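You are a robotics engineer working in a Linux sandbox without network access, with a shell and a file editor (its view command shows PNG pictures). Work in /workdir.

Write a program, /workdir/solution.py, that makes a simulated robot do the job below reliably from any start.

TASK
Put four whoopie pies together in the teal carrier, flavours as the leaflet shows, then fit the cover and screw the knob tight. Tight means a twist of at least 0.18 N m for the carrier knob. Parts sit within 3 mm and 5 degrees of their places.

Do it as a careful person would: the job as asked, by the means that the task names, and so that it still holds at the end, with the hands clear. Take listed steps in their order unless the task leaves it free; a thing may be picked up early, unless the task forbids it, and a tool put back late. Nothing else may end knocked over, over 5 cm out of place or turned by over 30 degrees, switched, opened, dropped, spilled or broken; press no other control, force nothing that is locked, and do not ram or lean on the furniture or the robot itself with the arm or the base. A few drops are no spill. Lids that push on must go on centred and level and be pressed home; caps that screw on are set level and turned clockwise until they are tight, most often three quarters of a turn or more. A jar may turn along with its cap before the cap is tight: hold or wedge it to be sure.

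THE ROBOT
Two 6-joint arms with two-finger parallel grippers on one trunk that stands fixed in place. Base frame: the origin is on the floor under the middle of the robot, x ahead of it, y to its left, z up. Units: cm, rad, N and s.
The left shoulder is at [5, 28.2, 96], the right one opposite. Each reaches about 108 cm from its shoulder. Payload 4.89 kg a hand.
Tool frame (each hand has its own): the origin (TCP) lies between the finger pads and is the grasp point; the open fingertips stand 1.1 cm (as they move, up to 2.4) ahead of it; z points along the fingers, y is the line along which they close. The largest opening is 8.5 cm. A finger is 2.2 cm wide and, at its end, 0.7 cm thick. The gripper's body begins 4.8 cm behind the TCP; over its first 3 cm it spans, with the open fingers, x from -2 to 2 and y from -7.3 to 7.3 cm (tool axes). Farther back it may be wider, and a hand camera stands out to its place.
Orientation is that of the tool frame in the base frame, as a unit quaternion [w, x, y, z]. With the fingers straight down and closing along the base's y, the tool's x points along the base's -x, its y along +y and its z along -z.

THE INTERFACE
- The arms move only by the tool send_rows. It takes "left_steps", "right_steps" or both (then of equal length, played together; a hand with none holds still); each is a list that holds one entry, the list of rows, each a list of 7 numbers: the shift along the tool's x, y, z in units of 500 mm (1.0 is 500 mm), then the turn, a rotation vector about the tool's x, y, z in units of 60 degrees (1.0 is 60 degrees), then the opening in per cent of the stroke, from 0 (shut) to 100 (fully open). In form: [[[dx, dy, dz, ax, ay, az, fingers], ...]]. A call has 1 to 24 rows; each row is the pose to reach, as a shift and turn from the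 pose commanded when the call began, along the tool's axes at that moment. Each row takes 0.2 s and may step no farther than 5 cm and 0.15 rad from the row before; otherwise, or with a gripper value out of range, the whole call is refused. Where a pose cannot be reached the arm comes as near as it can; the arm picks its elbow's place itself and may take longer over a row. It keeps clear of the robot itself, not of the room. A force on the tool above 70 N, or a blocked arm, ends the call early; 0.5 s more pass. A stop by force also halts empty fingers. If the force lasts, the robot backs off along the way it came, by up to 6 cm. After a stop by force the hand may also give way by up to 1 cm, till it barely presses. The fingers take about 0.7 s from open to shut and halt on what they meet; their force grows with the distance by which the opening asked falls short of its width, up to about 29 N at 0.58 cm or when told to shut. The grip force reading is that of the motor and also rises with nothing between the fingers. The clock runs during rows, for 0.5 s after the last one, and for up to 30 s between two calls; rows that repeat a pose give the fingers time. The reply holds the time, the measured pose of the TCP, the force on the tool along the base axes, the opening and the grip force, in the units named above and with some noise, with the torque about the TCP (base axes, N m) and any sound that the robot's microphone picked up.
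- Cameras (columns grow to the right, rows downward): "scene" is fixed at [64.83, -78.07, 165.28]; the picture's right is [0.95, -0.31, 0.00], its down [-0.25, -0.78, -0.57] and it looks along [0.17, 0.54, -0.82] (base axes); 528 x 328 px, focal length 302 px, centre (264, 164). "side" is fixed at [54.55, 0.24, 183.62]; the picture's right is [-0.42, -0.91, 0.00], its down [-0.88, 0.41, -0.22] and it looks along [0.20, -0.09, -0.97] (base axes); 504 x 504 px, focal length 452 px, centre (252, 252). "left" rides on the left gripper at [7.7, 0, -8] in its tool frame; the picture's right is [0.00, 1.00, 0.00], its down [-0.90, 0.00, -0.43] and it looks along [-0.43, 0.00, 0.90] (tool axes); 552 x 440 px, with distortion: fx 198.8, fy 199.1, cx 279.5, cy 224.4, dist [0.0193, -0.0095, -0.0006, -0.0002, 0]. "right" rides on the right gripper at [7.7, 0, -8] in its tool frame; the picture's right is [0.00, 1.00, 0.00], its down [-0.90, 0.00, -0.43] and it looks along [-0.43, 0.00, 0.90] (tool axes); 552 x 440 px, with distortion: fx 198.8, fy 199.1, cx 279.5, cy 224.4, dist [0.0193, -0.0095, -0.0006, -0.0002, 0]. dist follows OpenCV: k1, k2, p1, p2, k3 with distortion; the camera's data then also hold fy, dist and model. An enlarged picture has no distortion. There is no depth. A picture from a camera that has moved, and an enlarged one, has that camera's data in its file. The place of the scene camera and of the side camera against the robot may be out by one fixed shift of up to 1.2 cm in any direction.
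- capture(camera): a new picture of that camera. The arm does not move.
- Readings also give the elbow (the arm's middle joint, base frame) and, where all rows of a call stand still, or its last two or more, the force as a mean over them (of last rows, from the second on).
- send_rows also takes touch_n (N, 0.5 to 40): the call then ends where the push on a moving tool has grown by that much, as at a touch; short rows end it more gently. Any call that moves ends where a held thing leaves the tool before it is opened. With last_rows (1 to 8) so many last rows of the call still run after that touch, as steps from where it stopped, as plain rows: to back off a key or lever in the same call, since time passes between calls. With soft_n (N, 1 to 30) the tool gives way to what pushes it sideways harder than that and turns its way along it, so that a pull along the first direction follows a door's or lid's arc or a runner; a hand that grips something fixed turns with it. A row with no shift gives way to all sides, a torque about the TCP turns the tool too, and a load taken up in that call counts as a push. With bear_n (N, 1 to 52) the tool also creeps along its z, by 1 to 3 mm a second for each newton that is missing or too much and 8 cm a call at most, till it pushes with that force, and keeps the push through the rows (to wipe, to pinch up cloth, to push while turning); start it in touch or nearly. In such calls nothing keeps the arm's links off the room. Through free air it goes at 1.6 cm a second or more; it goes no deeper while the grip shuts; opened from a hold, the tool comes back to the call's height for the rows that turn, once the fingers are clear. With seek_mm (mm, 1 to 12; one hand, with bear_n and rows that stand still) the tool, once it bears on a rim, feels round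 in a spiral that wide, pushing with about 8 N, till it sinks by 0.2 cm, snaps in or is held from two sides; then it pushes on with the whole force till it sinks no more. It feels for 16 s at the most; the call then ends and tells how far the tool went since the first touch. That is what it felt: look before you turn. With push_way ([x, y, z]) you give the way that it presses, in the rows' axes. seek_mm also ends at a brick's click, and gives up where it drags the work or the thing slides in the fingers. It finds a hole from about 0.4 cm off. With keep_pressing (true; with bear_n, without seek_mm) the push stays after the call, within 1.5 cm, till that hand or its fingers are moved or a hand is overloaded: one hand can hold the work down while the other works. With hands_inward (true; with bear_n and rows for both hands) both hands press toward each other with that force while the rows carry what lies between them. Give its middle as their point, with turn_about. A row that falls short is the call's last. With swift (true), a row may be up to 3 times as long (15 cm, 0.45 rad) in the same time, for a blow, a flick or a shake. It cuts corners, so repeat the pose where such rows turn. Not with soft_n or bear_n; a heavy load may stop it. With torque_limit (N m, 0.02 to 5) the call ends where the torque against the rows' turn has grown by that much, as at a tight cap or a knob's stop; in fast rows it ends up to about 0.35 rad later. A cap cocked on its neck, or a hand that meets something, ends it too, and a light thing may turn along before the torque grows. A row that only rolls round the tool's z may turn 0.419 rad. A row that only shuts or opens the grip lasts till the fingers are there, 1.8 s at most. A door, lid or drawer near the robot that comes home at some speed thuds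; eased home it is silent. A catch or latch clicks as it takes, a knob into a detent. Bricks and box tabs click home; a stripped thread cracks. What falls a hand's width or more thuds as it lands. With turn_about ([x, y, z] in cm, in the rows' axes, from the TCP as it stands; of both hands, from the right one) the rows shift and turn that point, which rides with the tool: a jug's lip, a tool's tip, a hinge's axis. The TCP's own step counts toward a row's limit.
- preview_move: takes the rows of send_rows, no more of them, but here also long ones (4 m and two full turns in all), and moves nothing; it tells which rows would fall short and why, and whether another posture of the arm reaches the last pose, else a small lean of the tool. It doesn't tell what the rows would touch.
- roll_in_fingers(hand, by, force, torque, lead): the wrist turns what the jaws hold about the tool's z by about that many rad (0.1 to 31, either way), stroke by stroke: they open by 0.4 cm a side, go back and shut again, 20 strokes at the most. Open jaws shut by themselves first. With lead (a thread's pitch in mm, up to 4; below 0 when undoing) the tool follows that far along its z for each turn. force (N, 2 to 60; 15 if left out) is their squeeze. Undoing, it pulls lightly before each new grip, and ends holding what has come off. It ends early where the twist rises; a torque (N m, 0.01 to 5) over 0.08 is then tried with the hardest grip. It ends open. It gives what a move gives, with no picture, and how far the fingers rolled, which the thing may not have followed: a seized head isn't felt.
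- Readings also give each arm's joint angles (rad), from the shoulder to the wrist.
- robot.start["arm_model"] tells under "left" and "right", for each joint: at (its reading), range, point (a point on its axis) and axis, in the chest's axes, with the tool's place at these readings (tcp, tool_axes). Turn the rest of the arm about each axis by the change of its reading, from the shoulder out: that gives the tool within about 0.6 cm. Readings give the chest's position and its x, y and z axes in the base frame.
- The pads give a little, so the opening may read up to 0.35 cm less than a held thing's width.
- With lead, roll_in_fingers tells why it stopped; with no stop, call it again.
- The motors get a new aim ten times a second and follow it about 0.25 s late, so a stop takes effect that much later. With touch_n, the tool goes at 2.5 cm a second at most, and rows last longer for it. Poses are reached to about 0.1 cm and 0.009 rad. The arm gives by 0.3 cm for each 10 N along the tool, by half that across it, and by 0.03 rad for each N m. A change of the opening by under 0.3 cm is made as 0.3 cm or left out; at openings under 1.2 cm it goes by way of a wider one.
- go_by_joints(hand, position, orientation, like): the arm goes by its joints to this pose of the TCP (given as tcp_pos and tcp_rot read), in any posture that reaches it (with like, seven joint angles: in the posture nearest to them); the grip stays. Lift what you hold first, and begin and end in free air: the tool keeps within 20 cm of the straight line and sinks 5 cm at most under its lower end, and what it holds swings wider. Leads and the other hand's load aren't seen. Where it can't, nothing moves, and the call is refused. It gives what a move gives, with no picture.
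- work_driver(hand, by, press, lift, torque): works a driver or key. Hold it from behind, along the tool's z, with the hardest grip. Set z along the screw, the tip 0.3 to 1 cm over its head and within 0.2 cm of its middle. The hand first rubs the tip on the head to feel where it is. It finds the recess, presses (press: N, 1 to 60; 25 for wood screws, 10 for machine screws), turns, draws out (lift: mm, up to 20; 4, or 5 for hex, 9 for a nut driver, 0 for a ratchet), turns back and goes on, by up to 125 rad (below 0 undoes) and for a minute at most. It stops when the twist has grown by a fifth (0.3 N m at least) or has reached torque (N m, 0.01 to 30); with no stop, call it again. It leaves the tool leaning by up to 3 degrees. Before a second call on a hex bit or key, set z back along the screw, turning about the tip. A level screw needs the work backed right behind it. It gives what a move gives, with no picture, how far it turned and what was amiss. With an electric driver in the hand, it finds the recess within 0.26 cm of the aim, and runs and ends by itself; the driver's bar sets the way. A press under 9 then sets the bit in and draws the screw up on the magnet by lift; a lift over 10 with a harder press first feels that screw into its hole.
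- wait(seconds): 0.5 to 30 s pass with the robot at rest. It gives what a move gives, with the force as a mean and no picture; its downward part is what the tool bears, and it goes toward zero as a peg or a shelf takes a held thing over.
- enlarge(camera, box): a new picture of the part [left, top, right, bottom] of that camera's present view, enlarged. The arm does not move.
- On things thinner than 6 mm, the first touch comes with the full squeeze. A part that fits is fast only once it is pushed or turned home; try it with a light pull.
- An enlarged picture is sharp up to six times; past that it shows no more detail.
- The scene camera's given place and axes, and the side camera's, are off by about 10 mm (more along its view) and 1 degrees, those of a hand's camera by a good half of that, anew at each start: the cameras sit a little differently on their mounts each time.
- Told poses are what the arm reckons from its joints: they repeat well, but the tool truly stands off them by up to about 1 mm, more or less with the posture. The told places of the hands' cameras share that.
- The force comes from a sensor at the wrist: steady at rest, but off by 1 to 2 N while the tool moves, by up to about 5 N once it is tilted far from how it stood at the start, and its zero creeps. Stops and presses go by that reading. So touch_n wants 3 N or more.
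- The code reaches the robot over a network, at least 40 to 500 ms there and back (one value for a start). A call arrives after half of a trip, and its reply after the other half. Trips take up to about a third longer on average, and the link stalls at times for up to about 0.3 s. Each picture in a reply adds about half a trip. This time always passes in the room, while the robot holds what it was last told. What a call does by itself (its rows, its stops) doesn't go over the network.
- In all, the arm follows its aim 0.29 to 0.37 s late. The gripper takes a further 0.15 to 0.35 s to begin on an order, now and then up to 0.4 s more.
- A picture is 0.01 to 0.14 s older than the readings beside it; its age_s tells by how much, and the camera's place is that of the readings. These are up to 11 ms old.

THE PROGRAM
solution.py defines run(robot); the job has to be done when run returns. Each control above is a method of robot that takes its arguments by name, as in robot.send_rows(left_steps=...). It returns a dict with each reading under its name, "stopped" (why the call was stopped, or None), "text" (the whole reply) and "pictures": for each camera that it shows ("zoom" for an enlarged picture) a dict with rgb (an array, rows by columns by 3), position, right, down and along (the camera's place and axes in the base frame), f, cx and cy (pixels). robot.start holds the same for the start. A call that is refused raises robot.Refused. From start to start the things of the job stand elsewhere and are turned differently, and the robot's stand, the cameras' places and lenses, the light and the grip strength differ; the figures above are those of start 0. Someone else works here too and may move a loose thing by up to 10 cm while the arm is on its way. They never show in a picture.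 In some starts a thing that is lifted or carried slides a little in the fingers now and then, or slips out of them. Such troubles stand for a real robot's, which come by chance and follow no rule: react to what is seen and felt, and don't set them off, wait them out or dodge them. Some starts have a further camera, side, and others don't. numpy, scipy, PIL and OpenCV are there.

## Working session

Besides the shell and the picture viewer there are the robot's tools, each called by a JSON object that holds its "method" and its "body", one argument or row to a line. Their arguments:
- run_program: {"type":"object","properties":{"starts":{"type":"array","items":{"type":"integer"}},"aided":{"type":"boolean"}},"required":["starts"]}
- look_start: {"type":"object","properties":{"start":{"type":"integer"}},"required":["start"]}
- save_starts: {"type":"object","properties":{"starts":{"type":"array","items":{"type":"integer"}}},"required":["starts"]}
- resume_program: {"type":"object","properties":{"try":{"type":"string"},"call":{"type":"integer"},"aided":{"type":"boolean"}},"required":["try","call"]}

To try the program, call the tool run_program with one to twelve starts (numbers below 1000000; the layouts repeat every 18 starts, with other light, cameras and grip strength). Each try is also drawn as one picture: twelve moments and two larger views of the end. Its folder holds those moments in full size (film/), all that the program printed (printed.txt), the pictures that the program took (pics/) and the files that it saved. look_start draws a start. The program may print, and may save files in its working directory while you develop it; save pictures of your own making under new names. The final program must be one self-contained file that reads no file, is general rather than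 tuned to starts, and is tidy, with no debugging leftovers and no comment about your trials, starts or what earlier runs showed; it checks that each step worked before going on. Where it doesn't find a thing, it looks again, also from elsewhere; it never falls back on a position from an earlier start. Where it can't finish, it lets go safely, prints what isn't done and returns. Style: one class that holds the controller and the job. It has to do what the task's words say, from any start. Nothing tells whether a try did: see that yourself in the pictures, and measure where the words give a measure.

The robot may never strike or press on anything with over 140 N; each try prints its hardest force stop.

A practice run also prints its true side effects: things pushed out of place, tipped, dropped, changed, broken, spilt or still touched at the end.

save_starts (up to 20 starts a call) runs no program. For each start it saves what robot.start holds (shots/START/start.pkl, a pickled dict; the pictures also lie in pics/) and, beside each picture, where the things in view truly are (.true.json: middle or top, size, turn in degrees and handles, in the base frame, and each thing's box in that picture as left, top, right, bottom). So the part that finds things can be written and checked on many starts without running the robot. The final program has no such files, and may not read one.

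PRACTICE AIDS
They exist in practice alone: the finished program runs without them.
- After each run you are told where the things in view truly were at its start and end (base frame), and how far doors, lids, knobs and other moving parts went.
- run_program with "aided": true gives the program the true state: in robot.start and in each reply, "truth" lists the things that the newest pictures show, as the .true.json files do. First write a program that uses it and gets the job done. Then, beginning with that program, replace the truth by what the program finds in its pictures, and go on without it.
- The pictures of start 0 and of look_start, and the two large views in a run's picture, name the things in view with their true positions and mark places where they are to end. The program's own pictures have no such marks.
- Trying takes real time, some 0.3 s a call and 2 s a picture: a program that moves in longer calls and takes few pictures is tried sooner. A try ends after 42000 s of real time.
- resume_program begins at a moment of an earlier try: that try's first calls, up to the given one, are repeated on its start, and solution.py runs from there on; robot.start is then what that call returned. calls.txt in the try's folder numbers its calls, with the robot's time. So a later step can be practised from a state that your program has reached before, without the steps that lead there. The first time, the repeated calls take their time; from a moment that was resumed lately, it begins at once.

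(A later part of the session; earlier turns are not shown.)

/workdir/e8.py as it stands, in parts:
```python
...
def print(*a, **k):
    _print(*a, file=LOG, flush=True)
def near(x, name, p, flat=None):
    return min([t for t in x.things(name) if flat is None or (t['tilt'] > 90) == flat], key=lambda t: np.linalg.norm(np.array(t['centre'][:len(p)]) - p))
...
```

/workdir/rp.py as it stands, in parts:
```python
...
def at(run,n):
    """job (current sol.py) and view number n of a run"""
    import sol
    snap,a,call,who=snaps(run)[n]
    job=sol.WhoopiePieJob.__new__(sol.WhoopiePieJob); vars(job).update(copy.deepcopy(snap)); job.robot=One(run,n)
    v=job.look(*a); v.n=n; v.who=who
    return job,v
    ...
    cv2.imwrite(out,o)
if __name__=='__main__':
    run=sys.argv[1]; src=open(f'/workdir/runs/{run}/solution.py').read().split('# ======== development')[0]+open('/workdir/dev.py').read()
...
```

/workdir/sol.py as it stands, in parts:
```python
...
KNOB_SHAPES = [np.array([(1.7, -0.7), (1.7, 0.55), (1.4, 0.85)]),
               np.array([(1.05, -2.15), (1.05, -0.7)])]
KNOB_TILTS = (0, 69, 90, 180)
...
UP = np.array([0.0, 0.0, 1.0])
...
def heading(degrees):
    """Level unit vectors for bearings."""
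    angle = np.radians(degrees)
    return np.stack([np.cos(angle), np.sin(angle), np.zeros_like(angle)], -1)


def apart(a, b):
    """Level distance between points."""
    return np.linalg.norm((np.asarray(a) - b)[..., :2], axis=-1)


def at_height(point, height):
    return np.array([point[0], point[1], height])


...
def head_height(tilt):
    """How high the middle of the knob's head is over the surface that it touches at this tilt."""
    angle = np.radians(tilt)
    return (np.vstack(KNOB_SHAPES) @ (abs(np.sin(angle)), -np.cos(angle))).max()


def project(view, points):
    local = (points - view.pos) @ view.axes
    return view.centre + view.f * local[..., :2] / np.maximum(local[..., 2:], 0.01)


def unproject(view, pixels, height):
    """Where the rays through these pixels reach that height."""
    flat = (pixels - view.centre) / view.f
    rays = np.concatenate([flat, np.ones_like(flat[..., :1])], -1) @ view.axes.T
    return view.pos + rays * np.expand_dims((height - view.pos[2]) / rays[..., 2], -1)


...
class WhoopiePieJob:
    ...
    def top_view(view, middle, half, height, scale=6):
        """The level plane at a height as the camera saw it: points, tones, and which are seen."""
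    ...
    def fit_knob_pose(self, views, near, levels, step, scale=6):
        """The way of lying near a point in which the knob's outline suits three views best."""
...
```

View /workdir/v/a.png

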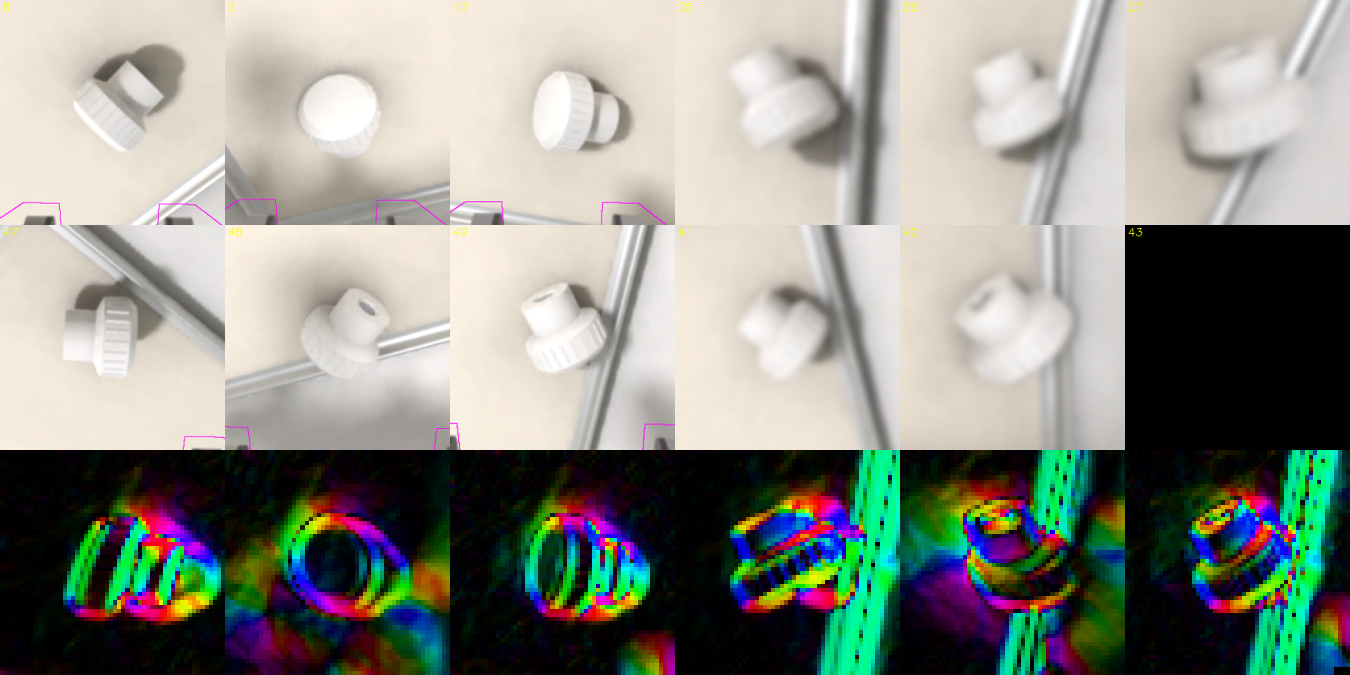

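```bash
cd /workdir && cat > q.py <<'E'
from rp import *
import sol
run='031_start68'
sets={'true69':((8,9,10),[83.6,23.5,2.2],.4),'true90':((47,48,49),[71.3,31.6,2.1],.4),'f1':((28,29,30),[98.45,-17,2.2],.4),'f2':((31,32,33),[98.3,-20.5,2.2],.4),'f3':((44,45,46),[70.4,-14.5,8.6],6.9),'f4':((63,64,65),[100.3,-35,2.2],.4),
 'far69':((5,6,7),[83.6,23.5,2.1],.4),'far90':((25,26,27),[71.3,31.6,2.1],.4),'far90b':((41,42,43),[71.3,31.6,2.1],.4),'farf':((2,3,4),[101.9,-7.3,2.1],.4),'farf2':((2,3,4),[98.45,-17,2.1],.4)}
V={k:[at(run,n)[1] for n in v[0]] for k,v in sets.items()}; job=at(run,8)[0]
for name,head,stem in [('old',[(1.7,-.7),(1.7,.55),(1.4,.85)],[(1.05,-2.15),(1.05,-.7)]),
   ('new',[(1.3,-.85),(1.7,-.45),(1.7,.5),(1.35,.85)],[(1.05,-2.15),(1.05,-.85)]),
   ('new-.08',[(1.22,-.8),(1.62,-.42),(1.62,.45),(1.3,.78)],[(.98,-2.08),(.98,-.8)]),
   ('new-.15',[(1.18,-.72),(1.55,-.38),(1.55,.4),(1.25,.7)],[(.9,-2.0),(.9,-.72)])]:
  sol.KNOB_SHAPES[:]=[np.array(head),np.array(stem)]
  for scale in (6,4):
    print(name,scale,' '.join('%s %.2f(%d,%d)'%(k,f.score,f.tilt,f.bearing) for k in sets for f in [job.fit_knob_pose(V[k],np.array(sets[k][1]),[sets[k][2]],10,scale)]))
E
python q.py
```

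```text
Traceback (most recent call last):
  File "/workdir/q.py", line 13, in <module>
    print(name,scale,' '.join('%s %.2f(%d,%d)'%(k,f.score,f.tilt,f.bearing) for k in sets for f in [job.fit_knob_pose(V[k],np.array(sets[k][1]),[sets[k][2]],10,scale)]))
                     ~~~~~~~~^^^^^^^^^^^^^^^^^^^^^^^^^^^^^^^^^^^^^^^^^^^^^^^^^^^^^^^^^^^^^^^^^^^^^^^^^^^^^^^^^^^^^^^^^^^^^^^^^^^^^^^^^^^^^^^^^^^^^^^^^^^^^^^^^^^^^^^^^^^
  File "/workdir/q.py", line 13, in <genexpr>
    print(name,scale,' '.join('%s %.2f(%d,%d)'%(k,f.score,f.tilt,f.bearing) for k in sets for f in [job.fit_knob_pose(V[k],np.array(sets[k][1]),[sets[k][2]],10,scale)]))
                                                          ^^^^^^
AttributeError: 'types.SimpleNamespace' object has no attribute 'tilt'
```

```bash
cd /workdir && sed -i "s/f.tilt,f.bearing/getattr(f,'tilt',-1),getattr(f,'bearing',-1)/" q.py && python q.py
```

```text
old 6 true69 0.55(69,250) true90 0.35(0,0) f1 0.28(69,110) f2 0.38(180,0) f3 0.24(69,280) f4 0.34(0,0) far69 0.49(69,250) far90 0.37(90,20) far90b 0.41(0,0) farf 0.00(-1,-1) farf2 0.00(-1,-1)
old 4 true69 0.51(69,250) true90 0.33(0,0) f1 0.32(90,90) f2 0.40(180,0) f3 0.28(90,270) f4 0.34(69,110) far69 0.48(69,250) far90 0.37(69,200) far90b 0.42(0,0) farf 0.00(-1,-1) farf2 0.00(-1,-1)
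new 6 true69 0.55(69,250) true90 0.37(90,20) f1 0.29(69,120) f2 0.38(180,0) f3 0.23(0,0) f4 0.33(0,0) far69 0.50(69,250) far90 0.38(90,20) far90b 0.40(0,0) farf 0.00(-1,-1) farf2 0.00(-1,-1)
new 4 true69 0.53(69,250) true90 0.31(180,0) f1 0.32(90,90) f2 0.40(180,0) f3 0.28(90,280) f4 0.34(90,90) far69 0.50(69,250) far90 0.36(0,0) far90b 0.41(0,0) farf 0.00(-1,-1) farf2 0.00(-1,-1)
new-.08 6 true69 0.57(69,250) true90 0.40(90,30) f1 0.29(69,120) f2 0.36(180,0) f3 0.23(0,0) f4 0.33(90,90) far69 0.51(69,250) far90 0.44(90,20) far90b 0.45(90,30) farf 0.00(-1,-1) farf2 0.00(-1,-1)
new-.08 4 true69 0.56(69,250) true90 0.33(90,30) f1 0.31(69,120) f2 0.39(180,0) f3 0.27(0,0) f4 0.35(180,0) far69 0.52(69,250) far90 0.39(90,20) far90b 0.40(69,260) farf 0.00(-1,-1) farf2 0.00(-1,-1)
new-.15 6 true69 0.53(69,250) true90 0.37(90,30) f1 0.27(69,120) f2 0.33(0,0) f3 0.25(0,0) f4 0.36(180,0) far69 0.50(69,250) far90 0.45(90,20) far90b 0.45(90,30) farf 0.00(-1,-1) farf2 0.00(-1,-1)
new-.15 4 true69 0.56(69,250) true90 0.32(90,30) f1 0.31(69,120) f2 0.36(180,0) f3 0.26(0,0) f4 0.38(180,0) far69 0.52(69,250) far90 0.41(90,20) far90b 0.42(90,30) farf 0.00(-1,-1) farf2 0.00(-1,-1)
```

```bash
cd /workdir && cat > q2.py <<'E'
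from rp import *
import sol,time
from sol import *
def edge_responses(job,view,near,scale,floor,tol,lum):
    grid,tone,seen=job.top_view(view,near,6.5,near[2],scale)
    along,across=np.gradient(tone*np.float32([1,1,lum]),axis=(0,1))
    ways=((along+1j*across)**2).sum(-1); weight=seen/((along**2+across**2).sum(-1)+floor**2)
    R=[cv2.dilate(np.float32(np.maximum((ways*np.exp(-2j*np.pi*k/12)).real,0)**2*weight**2),np.ones((tol,tol))) for k in range(12)]
    return grid,np.array([cv2.GaussianBlur(r,(0,0),.7) for r in R]),seen
def outline(view,head,tilt,bearing,height):
    axes=Rotation.from_euler('yz',[tilt,bearing],degrees=True).as_matrix()
    pts=[];hull0=None
    for profile in KNOB_SHAPES[::1 if (view.pos-head)@axes[:,2]>0 else -1]:
        points=np.vstack([r*heading(np.arange(0,360,15))+u*UP for r,u in profile])
        flat=unproject(view,project(view,head+points@axes.T),height)-head
        hull=cv2.convexHull(np.float32(flat[:,:2]))
        z=hull[:,0]@(1,1j); z=np.r_[z,z[0]]; s=np.r_[0,np.cumsum(abs(np.diff(z)))]
        z=np.interp(np.arange(0,s[-1],.25),s,z); n=(np.roll(z,-1)-np.roll(z,1))*1j
        keep=[hull0 is None or cv2.pointPolygonTest(hull0,(p.real,p.imag),False)<0 for p in z]
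        pts.append(np.c_[z,n][keep]); hull0=hull
    return np.vstack(pts).T
def fit(job,views,near,levels,step,scale=10,floor=.015,tol=3,lum=.4):
    M=[(v,)+edge_responses(job,v,near,scale,floor,tol,lum) for v in views]; M=[m for m in M if m[3].mean()>.5]
    if len(M)<2: return (0,-1,-1,0)
    grid=M[0][1]; I,J=np.nonzero((apart(grid,near)<1.6)); mid=len(grid)//2; best=(0,)
    for level,tilt in product(levels,KNOB_TILTS):
        head=at_height(near,level+head_height(tilt))
        for b in range(0,360,step if tilt%180 else 360):
            S=[]
            for v,_,R,_ in M:
                z,n=outline(v,head,tilt,b,near[2]); k=np.int32(np.round(np.angle(n*n)/(2*np.pi)*12))%12
                di,dj=np.int32(np.round(np.clip([z.real,z.imag],-4.7,4.7)*scale))
                S.append(R[k[:,None],I+di[:,None],J+dj[:,None]].mean(0))
            s=np.sort(S,0)[-3:].mean(0); best=max(best,(s.max(),tilt,b,np.round(grid[I[s.argmax()],J[s.argmax()],:2],1).tolist()))
    return best
if __name__=='__main__':
  run='031_start68'
  sets={'true69':((8,9,10),[83.6,23.5,2.2],.4),'true90':((47,48,49),[71.3,31.6,2.1],.4),'f1':((28,29,30),[98.45,-17,2.2],.4),'f2':((31,32,33),[98.3,-20.5,2.2],.4),'f3':((44,45,46),[70.4,-14.5,8.6],6.9),'f4':((63,64,65),[100.3,-35,2.2],.4),
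   'far69':((5,6,7),[83.6,23.5,2.1],.4),'far90':((25,26,27),[71.3,31.6,2.1],.4),'far90b':((41,42,43),[71.3,31.6,2.1],.4),'farf':((38,39,40),[70.4,-14.5,8.6],6.9)}
  V={k:[at(run,n)[1] for n in v[0]] for k,v in sets.items()}; job=at(run,8)[0]
  KNOB_SHAPES[:]=[np.array([(1.3,-.85),(1.68,-.45),(1.68,.5),(1.35,.85)]),np.array([(1.05,-2.15),(1.05,-.85)])]
  for kw in (dict(),dict(floor=.008),dict(scale=14,floor=.008),dict(lum=.15,floor=.006),dict(scale=8,floor=.01),dict(scale=14,floor=.012,tol=4)):
    t=time.time()
    print(kw,' '.join('%s %.2f(%d,%d)'%(k,*fit(job,V[k],np.array(sets[k][1]),[sets[k][2]],10,**kw)[:3]) for k in sets),round(time.time()-t))
E
python q2.py
```

```text
{} true69 0.69(69,250) true90 0.57(90,30) f1 0.42(180,0) f2 0.42(0,0) f3 0.35(0,0) f4 0.44(69,220) far69 0.44(69,250) far90 0.48(90,30) far90b 0.47(90,30) farf 0.32(90,30) 2
{'floor': 0.008} true69 0.80(69,250) true90 0.69(90,30) f1 0.51(180,0) f2 0.48(69,180) f3 0.45(0,0) f4 0.49(69,220) far69 0.63(69,250) far90 0.61(90,30) far90b 0.63(90,30) farf 0.37(90,100) 2
{'scale': 14, 'floor': 0.008} true69 0.75(69,250) true90 0.66(90,30) f1 0.46(180,0) f2 0.45(69,210) f3 0.41(0,0) f4 0.46(90,90) far69 0.52(69,250) far90 0.53(90,30) far90b 0.54(90,30) farf 0.33(90,30) 4
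{'lum': 0.15, 'floor': 0.006} true69 0.78(69,250) true90 0.66(90,30) f1 0.54(180,0) f2 0.51(69,250) f3 0.49(0,0) f4 0.52(90,90) far69 0.57(69,250) far90 0.55(90,30) far90b 0.58(90,30) farf 0.41(90,100) 3
{'scale': 8, 'floor': 0.01} true69 0.80(69,250) true90 0.68(90,30) f1 0.53(180,0) f2 0.49(69,180) f3 0.45(0,0) f4 0.50(69,220) far69 0.63(69,250) far90 0.61(90,30) far90b 0.62(90,30) farf 0.38(90,90) 2
{'scale': 14, 'floor': 0.012, 'tol': 4} true69 0.73(69,250) true90 0.63(90,30) f1 0.47(180,0) f2 0.44(69,230) f3 0.38(0,0) f4 0.46(69,230) far69 0.42(69,250) far90 0.47(90,30) far90b 0.46(90,30) farf 0.33(90,30) 4
```

```bash
cd /workdir && wc -l sol.py q2.py dev.py exp_knob.py && sed -n 1,420p sol.py
```

```text
 1467 sol.py
   44 q2.py
   99 dev.py
   30 exp_knob.py
 1640 total
"""Put four whoopie pies together in the teal carrier, fit the cover and screw the knob tight.

Every thing in this job is round, so each is found the same way: a ring filter on a top view of a
hand camera's picture proposes it, and a fit of its outline measures it. The right hand assembles;
the left hand brings it the parts that it cannot reach. Lengths are in cm, angles in degrees, and
heights count from the table top. A thing's place is the middle of its underside.
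"""
from itertools import product
from types import SimpleNamespace as Record

import cv2
import numpy as np
from scipy.optimize import least_squares
from scipy.spatial.transform import Rotation

# The leaflet's pies: bearing of the well from the post (0 is ahead, 90 left), cake, filling.
PIES = [(-135, 'red velvet', 'white'), (45, 'vanilla', 'strawberry'),
        (-45, 'chocolate', 'mint'), (135, 'chocolate', 'white')]
LAYERS = ('bottom', 'filling', 'top')

# Colours as log(red / green), log(blue / green). Marshmallow and the knob are white.
COLOURS = {'white': (0.02, -0.04), 'strawberry': (0.4, 0.12), 'mint': (-0.29, -0.23),
           'chocolate': (0.37, -0.18), 'vanilla': (0.24, -0.59), 'red velvet': (1.08, -0.04),
           'teal': (-0.5, 0.0)}
CAKES = ('chocolate', 'vanilla', 'red velvet')
DOME = np.array([(2.55, 0.0), (2.71, 0.15), (2.71, 0.62), (2.5, 1.07), (2.0, 1.47), (1.25, 1.72)])

# outlines: profiles (radius, height) that a camera may see; waist: height of the ring that shows
# best; tips: height of the fingertips in the grip; wide, shut: openings to approach and to hold.
# Cake and cream dent easily, so they are held with only 1 to 2 N.
KINDS = {
    'bottom': Record(colours=CAKES, outlines=[DOME * (1, -1) + (0, 1.8)], radius=2.7, waist=1.4,
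                     height=1.8, tips=0.9, wide=6.4, shut=5.0),
    'top': Record(colours=CAKES, outlines=[DOME + (0, 0.1)], radius=2.7, waist=0.5,
                  height=1.8, tips=0.2, wide=6.4, shut=5.0),
    'filling': Record(colours=('white', 'strawberry', 'mint'),
                      outlines=[np.array([(2.41, 0.15), (2.41, 1.25)]), np.array([(2.38, 1.27)])],
                      radius=2.45, waist=1.1, height=1.3, tips=0.25, wide=5.8, shut=4.55),
    'knob': Record(colours=('white',),
                   outlines=[np.array([(1.05, 0.0), (1.7, 1.5), (1.7, 2.7), (1.4, 3.0)]),
                             np.array([(1.65, 2.7), (1.4, 3.0)])],
                   radius=1.7, waist=2.5, height=3.0, tips=1.6, wide=4.8, shut=2.8),
    'cover': Record(colours=('teal',),
                    outlines=[np.array([(1.88, 6.3), (1.88, 7.8)]), np.array([(1.88, 7.8)])],
                    radius=1.9, waist=7.6, height=7.8, tips=6.55, wide=5.4, shut=3.0),
    'carrier': Record(colours=('teal',),
                      outlines=[np.array([(10.5, 0.0), (10.5, 0.6), (9.5, 1.4)])],
                      radius=10.5, waist=0.4, height=2.0),
}
TRAY, TRAY_RIM = 0.4, 1.1
PLATE, DECK, WELL_RIM, STUD_TOP = 0.6, 1.4, 2.0, 9.6
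WELL_OFFSET, WELL_RADIUS, POST_RADIUS = 6.0, 3.0, 0.6
COVER_RADIUS, COVER_WALL = 10.0, 6.3
KNOB_LOOSE, KNOB_HOME, THREAD_PITCH_MM = 9.1, 8.4, 1.25
# The knob's head and stem as profiles about the middle of the head, and the tilts it can rest in.
KNOB_SHAPES = [np.array([(1.7, -0.7), (1.7, 0.55), (1.4, 0.85)]),
               np.array([(1.05, -2.15), (1.05, -0.7)])]
KNOB_TILTS = (0, 69, 90, 180)
CLEAR = STUD_TOP + 1.0
PLACE_TOLERANCE = 0.2
WIDE_SPANS, CLOSE_SPANS = (0.6, 0.35, 0.2), (0.3, 0.2)
GLIMPSED, SURVEYED, SURE = range(3)
RUN_DOWN_TWIST, TIGHT_TWIST, FULL_TWIST, BEARING = 0.06, 0.22, 0.27, 15.0
TOUCH, FIRM_GRIP = 3.0, 8.0

SIDES = {'left': 1, 'right': -1}
SHOULDER = np.array([6.0, 42.0, 96.0])
WRIST_OFFSET, WRIST_LINK, WRIST_TO_TCP, MAX_STRETCH = 13.4, 10.0, 24.2, 80.3
STROKE = 8.5
UP = np.array([0.0, 0.0, 1.0])


def facing(yaw, lean=0.0):
    """Fingers down, leaning away from the camera's side, then turned about the vertical."""
    turn = Rotation.from_euler('yz', [-lean, yaw], degrees=True)
    return turn.as_matrix() @ np.diag([-1.0, 1.0, -1.0])


def heading(degrees):
    """Level unit vectors for bearings."""
    angle = np.radians(degrees)
    return np.stack([np.cos(angle), np.sin(angle), np.zeros_like(angle)], -1)


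def apart(a, b):
    """Level distance between points."""
    return np.linalg.norm((np.asarray(a) - b)[..., :2], axis=-1)


def at_height(point, height):
    return np.array([point[0], point[1], height])


def fingertip(gap):
    """How far the fingertips stand ahead of the TCP at this opening."""
    return np.interp(gap, [3.2, 4.4, 5.0, 6.4, 8.5], [2.35, 2.2, 2.1, 1.79, 1.1])


def finger_points(gap, side, margin=0.0):
    """Points on one finger and its links, in the tool frame."""
    points = []
    for back in np.linspace(-margin, 7.0, 12):
        half = np.interp(back, [3.8, 5.0], [1.1, 2.0]) + margin
        thick = np.interp(back, [0.0, 1.2, 3.8, 7.0], [0.7, 0.9, 1.9, 3.2]) + margin
        points += [(x, side * (gap / 2 + y), fingertip(gap) - back)
                   for x in (-half, 0.0, half) for y in (-margin, thick / 2, thick)]
    return np.array(points)


def hand_points(gap):
    """Points on the fingers, on the undersides of the gripper's body and camera, and on the wrist."""
    body = [(x, y, -4.8) for x in np.linspace(-2, 2, 5) for y in np.linspace(-7.3, 7.3, 15)]
    camera = [(x, y, -7.0) for x in np.linspace(-4, 10, 15) for y in np.linspace(-4, 4, 9)]
    wrist = [5.0 * heading(turn) - back * UP for turn in range(0, 360, 30) for back in (12, 15, 18)]
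    return np.vstack([finger_points(gap, 1), finger_points(gap, -1), body, camera, wrist])


def clearance(points, obstacles):
    """The least distance from these points to upright cylinders (x, y, radius, top height)."""
    beside = np.linalg.norm(points[:, None, :2] - obstacles[:, :2], axis=-1) - obstacles[:, 2]
    return np.maximum(beside, points[:, 2:] - obstacles[:, 3]).min()


def head_height(tilt):
    """How high the middle of the knob's head is over the surface that it touches at this tilt."""
    angle = np.radians(tilt)
    return (np.vstack(KNOB_SHAPES) @ (abs(np.sin(angle)), -np.cos(angle))).max()


def project(view, points):
    local = (points - view.pos) @ view.axes
    return view.centre + view.f * local[..., :2] / np.maximum(local[..., 2:], 0.01)


def unproject(view, pixels, height):
    """Where the rays through these pixels reach that height."""
    flat = (pixels - view.centre) / view.f
    rays = np.concatenate([flat, np.ones_like(flat[..., :1])], -1) @ view.axes.T
    return view.pos + rays * np.expand_dims((height - view.pos[2]) / rays[..., 2], -1)


def outline_misses(view, edge, pos):
    """How far each edge point lies outside the outline of a round thing at pos."""
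    return apart(unproject(view, edge.pixels, pos[2] + edge.rings[:, 1]), pos) - edge.rings[:, 0]


def sample(image, pixels):
    pixels = np.clip(pixels, -9, 9999).astype(np.float32)
    return cv2.remap(image, pixels[..., 0], pixels[..., 1], cv2.INTER_LINEAR)


def match(edges, kernel):
    """For each point of an edge map: the share of an outline around it that shows as an edge."""
    def correlate(image, mask):
        return cv2.filter2D(np.float32(image), -1, np.float32(mask), borderType=cv2.BORDER_CONSTANT)

    kernel = kernel / abs(kernel).sum()
    score = correlate(edges.ways.real, kernel.real) + correlate(edges.ways.imag, kernel.imag)
    return score / np.maximum(correlate(edges.seen, abs(kernel)), 0.5)


def knob_outline(view, head, tilt, bearing, height, scale):
    """A kernel for match(): the outline of a tilted knob, as a view shows it on a level plane."""
    axes = Rotation.from_euler('yz', [tilt, bearing], degrees=True).as_matrix()
    size = int(4.5 * scale)
    hidden = np.zeros((2 * size + 1,) * 2, np.float32)
    kernel = 0.0
    for profile in KNOB_SHAPES[::1 if (view.pos - head) @ axes[:, 2] > 0 else -1]:
        points = np.vstack([radius * heading(np.arange(0, 360, 15)) + up * UP for radius, up in profile])
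        flat = unproject(view, project(view, head + points @ axes.T), height) - head
        mask = np.zeros(hidden.shape, np.uint8)
        corners = cv2.convexHull(np.int32(16 * (flat[:, 1::-1] * scale + size)))
        cv2.fillConvexPoly(mask, corners, 255, cv2.LINE_AA, 4)
        along, across = np.gradient(cv2.GaussianBlur(mask / 255.0, (0, 0), 0.8))
        kernel = kernel + (along + 1j * across) ** 2 / (np.hypot(along, across) + 1e-6) * (1 - hidden)
        hidden = mask / 255.0
    return kernel


def colour_name(tone):
    return min(COLOURS, key=lambda name: np.linalg.norm(tone[:2] - COLOURS[name]))


def loose_part(kind, colour, pos, trust, askew=False):
    """A part that is not yet in place. An askew one leans or lies on something else."""
    return Record(kind=kind, colour=colour, pos=pos, trust=trust, askew=askew)


class WhoopiePieJob:
    """The controller of both arms and the job that they do."""

    def __init__(self, robot):
        self.robot = robot
        self.state = dict(robot.start)
        self.gap = {hand: STROKE for hand in SIDES}
        self.table = {hand: 0.0 for hand in SIDES}
        self.mount = {hand: np.zeros(6) for hand in SIDES}
        self.calibrated = set()
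        self.lens = {hand: self.read_lens(hand) for hand in SIDES}
        self.paper = {}
        self.carrier = None
        self.carrier_yaw = 0.0
        self.stacks = [[] for _ in PIES]
        self.trim = np.zeros(3)
        self.built = False
        self.covered = False
        self.tight = False
        self.loose = []
        self.held = None
        self.lost = None
        self.snags = []
        self.relay_spot = None

    # ---------------------------------------------------------------- motion

    def pose(self, hand):
        w, x, y, z = self.state[hand + '_tcp_rot']
        pos = np.array(self.state[hand + '_tcp_pos']) - self.table[hand] * UP
        return pos, Rotation.from_quat([x, y, z, w]).as_matrix()

    def shoulder(self, hand):
        return SHOULDER * (1, SIDES[hand], 1) - self.table[hand] * UP

    def reaches(self, hand, pos, rot):
        wrist = pos - WRIST_TO_TCP * rot[:, 2] - self.shoulder(hand)
        swing = (np.arctan2(wrist[1], wrist[0])
                 + SIDES[hand] * np.arcsin(min(1.0, WRIST_OFFSET / apart(wrist, 0))))
        across = np.array([-np.sin(swing), np.cos(swing), 0.0])
        link = np.cross(rot[:, 2], across)
        arm = wrist - (wrist @ across) * across - WRIST_LINK * link / np.linalg.norm(link)
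        return np.linalg.norm(arm) < MAX_STRETCH

    def send(self, hand, rows, **options):
        """Play rows of shift (cm) and turn (rad) in the tool's axes. Returns why they stopped."""
        opening = 100.0 * self.gap[hand] / STROKE
        units = np.repeat([50.0, np.pi / 3], 3)
        steps = [[*(row / units).tolist(), opening] for row in rows]
        self.state.update(self.robot.send_rows(**{hand + '_steps': [steps]}, **options))
        return self.state['stopped']

    def move(self, hand, pos, rot=None, step=4.0, **options):
        """Go straight to a pose. False if the hand was stopped, fell short or lost its load."""
        rot = self.pose(hand)[1] if rot is None else rot
        for attempt in range(12):
            here, axes = self.pose(hand)
            way = np.r_[axes.T @ (pos - here), Rotation.from_matrix(axes.T @ rot).as_rotvec()]
            shift, turn = np.linalg.norm(way[:3]), np.linalg.norm(way[3:])
            if shift < (0.12 if attempt else 0.02) and turn < 0.015:
                return True
            count = int(max(shift / step, turn / 0.14)) + 1
            rows = [way * min(1.0, k / count) for k in range(1, min(count + 2, 24) + 1)]
            stopped = self.send(hand, rows, **options)
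            if stopped and 'left the tool' not in stopped:
                return False
            if stopped and self.held and not self.keeps_load():
                return False
            if not stopped and attempt > 1 and np.linalg.norm(self.pose(hand)[0] - here) < 0.03:
                return False
        return False

    def lower(self, hand, pos, step=0.5, force=TOUCH):
        """Go down to a point, but stop at the first touch."""
        return self.move(hand, pos, step=step, touch_n=force)

    def rise(self, hand, height=CLEAR + 2.6):
        pos = self.pose(hand)[0]
        return pos[2] > height - 0.2 or self.move(hand, at_height(pos, height), step=2.0)

    def set_gap(self, hand, gap):
        """Open or shut the fingers, and wait until they have come to rest."""
        self.gap[hand] = gap
        for _ in range(6):
            stopped = self.send(hand, [np.zeros(6)] * 3)
            before = self.state[hand + '_finger_gap']
            self.state.update(self.robot.wait(seconds=0.5))
            now = self.state[hand + '_finger_gap']
            there = abs(now - gap) < 0.3 or self.state[hand + '_grip_force'] > FIRM_GRIP
            if there and not stopped and abs(now - before) < 0.1:
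                return

    def squeezes(self, hand):
        """Whether the fingers press on something. A light grip shows only in a mean of readings."""
        forces = [self.state[hand + '_grip_force']]
        while len(forces) < 5 and np.mean(forces) < 1.0:
            self.state.update(self.robot.wait(seconds=0.5))
            forces.append(self.state[hand + '_grip_force'])
        return np.mean(forces) > 0.4

    def park(self, hand):
        spot = np.array([62.0, 40.0 * SIDES[hand], 22.0])
        if apart(self.pose(hand)[0], spot) > 2.0:
            self.rise(hand)
            self.move(hand, spot, facing(0), step=4.8)

    def travel(self, hand, pos, rot):
        """Go to a pose above the work, with the other hand out of the way."""
        self.park('left' if hand == 'right' else 'right')
        return self.rise(hand, min(pos[2], CLEAR + 2.6)) and self.move(hand, pos, rot)

    def go_near(self, hand, pos, rot):
        """Travel to a viewpoint, or as near to it as the arm reaches."""
        back = at_height(self.shoulder(hand) - pos, 0.0)
        for _ in range(80):
            if self.reaches(hand, pos, rot):
                break
            pos = pos + back / np.linalg.norm(back)
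        if not self.travel(hand, pos, rot):
            raise RuntimeError(f'the {hand} hand cannot get to a viewpoint')

    # -------------------------------------------------------------- pictures

    def read_lens(self, hand):
        """The hand camera's plain picture, with its pose in the tool frame."""
        picture = self.robot.start['pictures'][hand]
        tcp, rot = self.pose(hand)
        axes = np.column_stack([picture[name] for name in ('right', 'down', 'along')])
        return Record(pos=rot.T @ (picture['position'] - tcp), axes=rot.T @ axes, f=picture['f'],
                      centre=np.array([picture['cx'], picture['cy']]),
                      size=np.array(picture['rgb'].shape[1::-1]))

    def look(self, hand, middle, half):
        """An enlarged picture of what lies within half cm of a point, and of the hand's load."""
        tcp, rot = self.pose(hand)
        lens = self.lens[hand]
        points = middle + half * heading(np.arange(0, 360, 20))
        if self.held:
            load = tcp + rot @ self.held.offset + KINDS[self.held.kind].waist * UP
            points = np.vstack([points, load + 4.0 * heading(np.arange(0, 360, 45))])
        pixels = project(lens, (points - tcp) @ rot)
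        low = np.clip(pixels.min(0), 0, lens.size - 100)
        high = np.clip(pixels.max(0), low + 100, lens.size)
        reply = self.robot.enlarge(camera=hand, box=[int(v) for v in (*low, *high)])
        picture = reply['pictures']['zoom']
        rgb = cv2.GaussianBlur(picture['rgb'].astype(np.float32), (0, 0), 0.9)
        log = np.log(rgb + 4.0)
        view = Record(
            hand=hand, middle=middle, half=half, rgb=rgb, f=picture['f'],
            tone=np.dstack([log[..., 0] - log[..., 1], log[..., 2] - log[..., 1], log.mean(2)]),
            centre=np.array([picture['cx'], picture['cy']]), told_pos=np.array(picture['position']),
            told_axes=np.column_stack([picture[name] for name in ('right', 'down', 'along')]),
            free=np.ones(rgb.shape[:2], np.float32))
        self.seat_camera(view, self.mount[hand])
        margin = 0.12 if hand in self.calibrated else 0.5
        for side in (1, -1):
            finger = finger_points(self.state[hand + '_finger_gap'], side, margin)
            self.blank(view, tcp + finger @ rot.T)
        return view

    def seat_camera(self, view, mount):
        """Correct a view's told camera pose by how the camera sits on its mount."""
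        view.pos = view.told_pos + view.told_axes @ mount[:3] - self.table[view.hand] * UP
        view.axes = view.told_axes @ Rotation.from_rotvec(mount[3:]).as_matrix()

    @staticmethod
    def blank(view, points):
        """Mark the part of a view that these points hide."""
        pixels = np.clip(project(view, points), -5000, 5000)
        cv2.fillConvexPoly(view.free, cv2.convexHull(np.int32(np.round(pixels))), 0.0)

    def blank_part(self, view, kind, pos):
        shape = KINDS[kind]
        ring = pos + (shape.radius + 0.1) * heading(np.arange(0, 360, 15))
        low = COVER_WALL if kind == 'cover' else 0.0
        self.blank(view, np.vstack([ring + low * UP, ring + shape.height * UP]))

    @staticmethod
    def top_view(view, middle, half, height, scale=6):
        """The level plane at a height as the camera saw it: points, tones, and which are seen."""
        ticks = np.arange(-half, half, 1 / scale)
        grid = np.dstack([*np.meshgrid(middle[0] + ticks, middle[1] + ticks, indexing='ij'),
                          np.full((len(ticks),) * 2, float(height))])
        pixels = project(view, grid)
        blur = max(0.5, 0.5 * view.f / (view.pos[2] - height) / scale)
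        seen = cv2.erode(np.float32(sample(view.free, pixels) > 0.99), np.ones((3, 3)))
        return grid, sample(cv2.GaussianBlur(view.tone, (0, 0), blur), pixels), seen

    def edge_map(self, view, middle, half, height, scale):
        """Which way the edges run on a level plane, as complex numbers that ignore their contrast."""
        grid, tone, seen = self.top_view(view, middle, half, height, scale)
        along, across = np.gradient(tone * np.float32([1, 1, 0.4]), axis=(0, 1))
        weight = seen / ((along ** 2 + across ** 2).sum(-1) + 0.015 ** 2)
        return Record(grid=grid, seen=seen, ways=((along + 1j * across) ** 2).sum(-1) * weight)

    def ring_scores(self, view, middle, half, height, radius, scale=6):
        """For each point of a level plane: the share of a ring around it that shows as an edge."""
        edges = self.edge_map(view, middle, half + radius, height, scale)
        ticks = np.arange(-int((radius + 0.6) * scale), int((radius + 0.6) * scale) + 1) / scale
        spokes = ticks[:, None] + 1j * ticks
        ring = np.exp(-0.5 * ((abs(spokes) - radius) / 0.2) ** 2)
        return edges.grid, match(edges, ring * np.exp(2j * np.angle(spokes)))

    def rings(self, view, middle, half, height, radius):
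        """Centres and colours of the rings of this size in a view, the clearest first."""
        grid, score = self.ring_scores(view, middle, half, height, radius)
        peaks = (score == cv2.dilate(score, np.ones((13, 13)))) & (score > 0.38)
        found = []
        for centre in grid[peaks][np.argsort(-score[peaks])][:30]:
            inside = centre + max(0.7 * radius, radius - 1.0) * heading(np.arange(0, 360, 10))
            pixels = project(view, inside[None])
            tones = sample(view.tone, pixels)[sample(view.free, pixels) > 0.99]
            if len(tones) > 8:
                found.append((centre, colour_name(np.median(tones, 0))))
        return found

    @staticmethod
    def edges(view, profile, pos, span):
        """Edge points within span cm of the outline that a round thing at pos would show."""
        count = 192 if profile[0, 0] > 5 else 96
        ways = heading(np.arange(count) * 360 / count)
        outward = (ways @ (pos - view.pos))[:, None] + profile[:, 0]
        rings = profile[(outward / (view.pos[2] - pos[2] - profile[:, 1])).argmax(1)]
        outline = pos + ways * rings[:, :1] + UP * rings[:, 1:]
        step = 0.5 * np.linalg.norm(outline - view.pos, axis=1).mean() / view.f
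        reach = max(int(span / step), 3) + 4
        offsets = np.arange(-reach, reach + 1) * step
        pixels = project(view, outline[:, None] + offsets[:, None] * ways[:, None])
        seen = (sample(view.free, pixels) > 0.99).all(1)
        if seen.sum() < count / 8:
            return None
        # The first change of hue tells the edge from a shadow's. It is then placed exactly by
```

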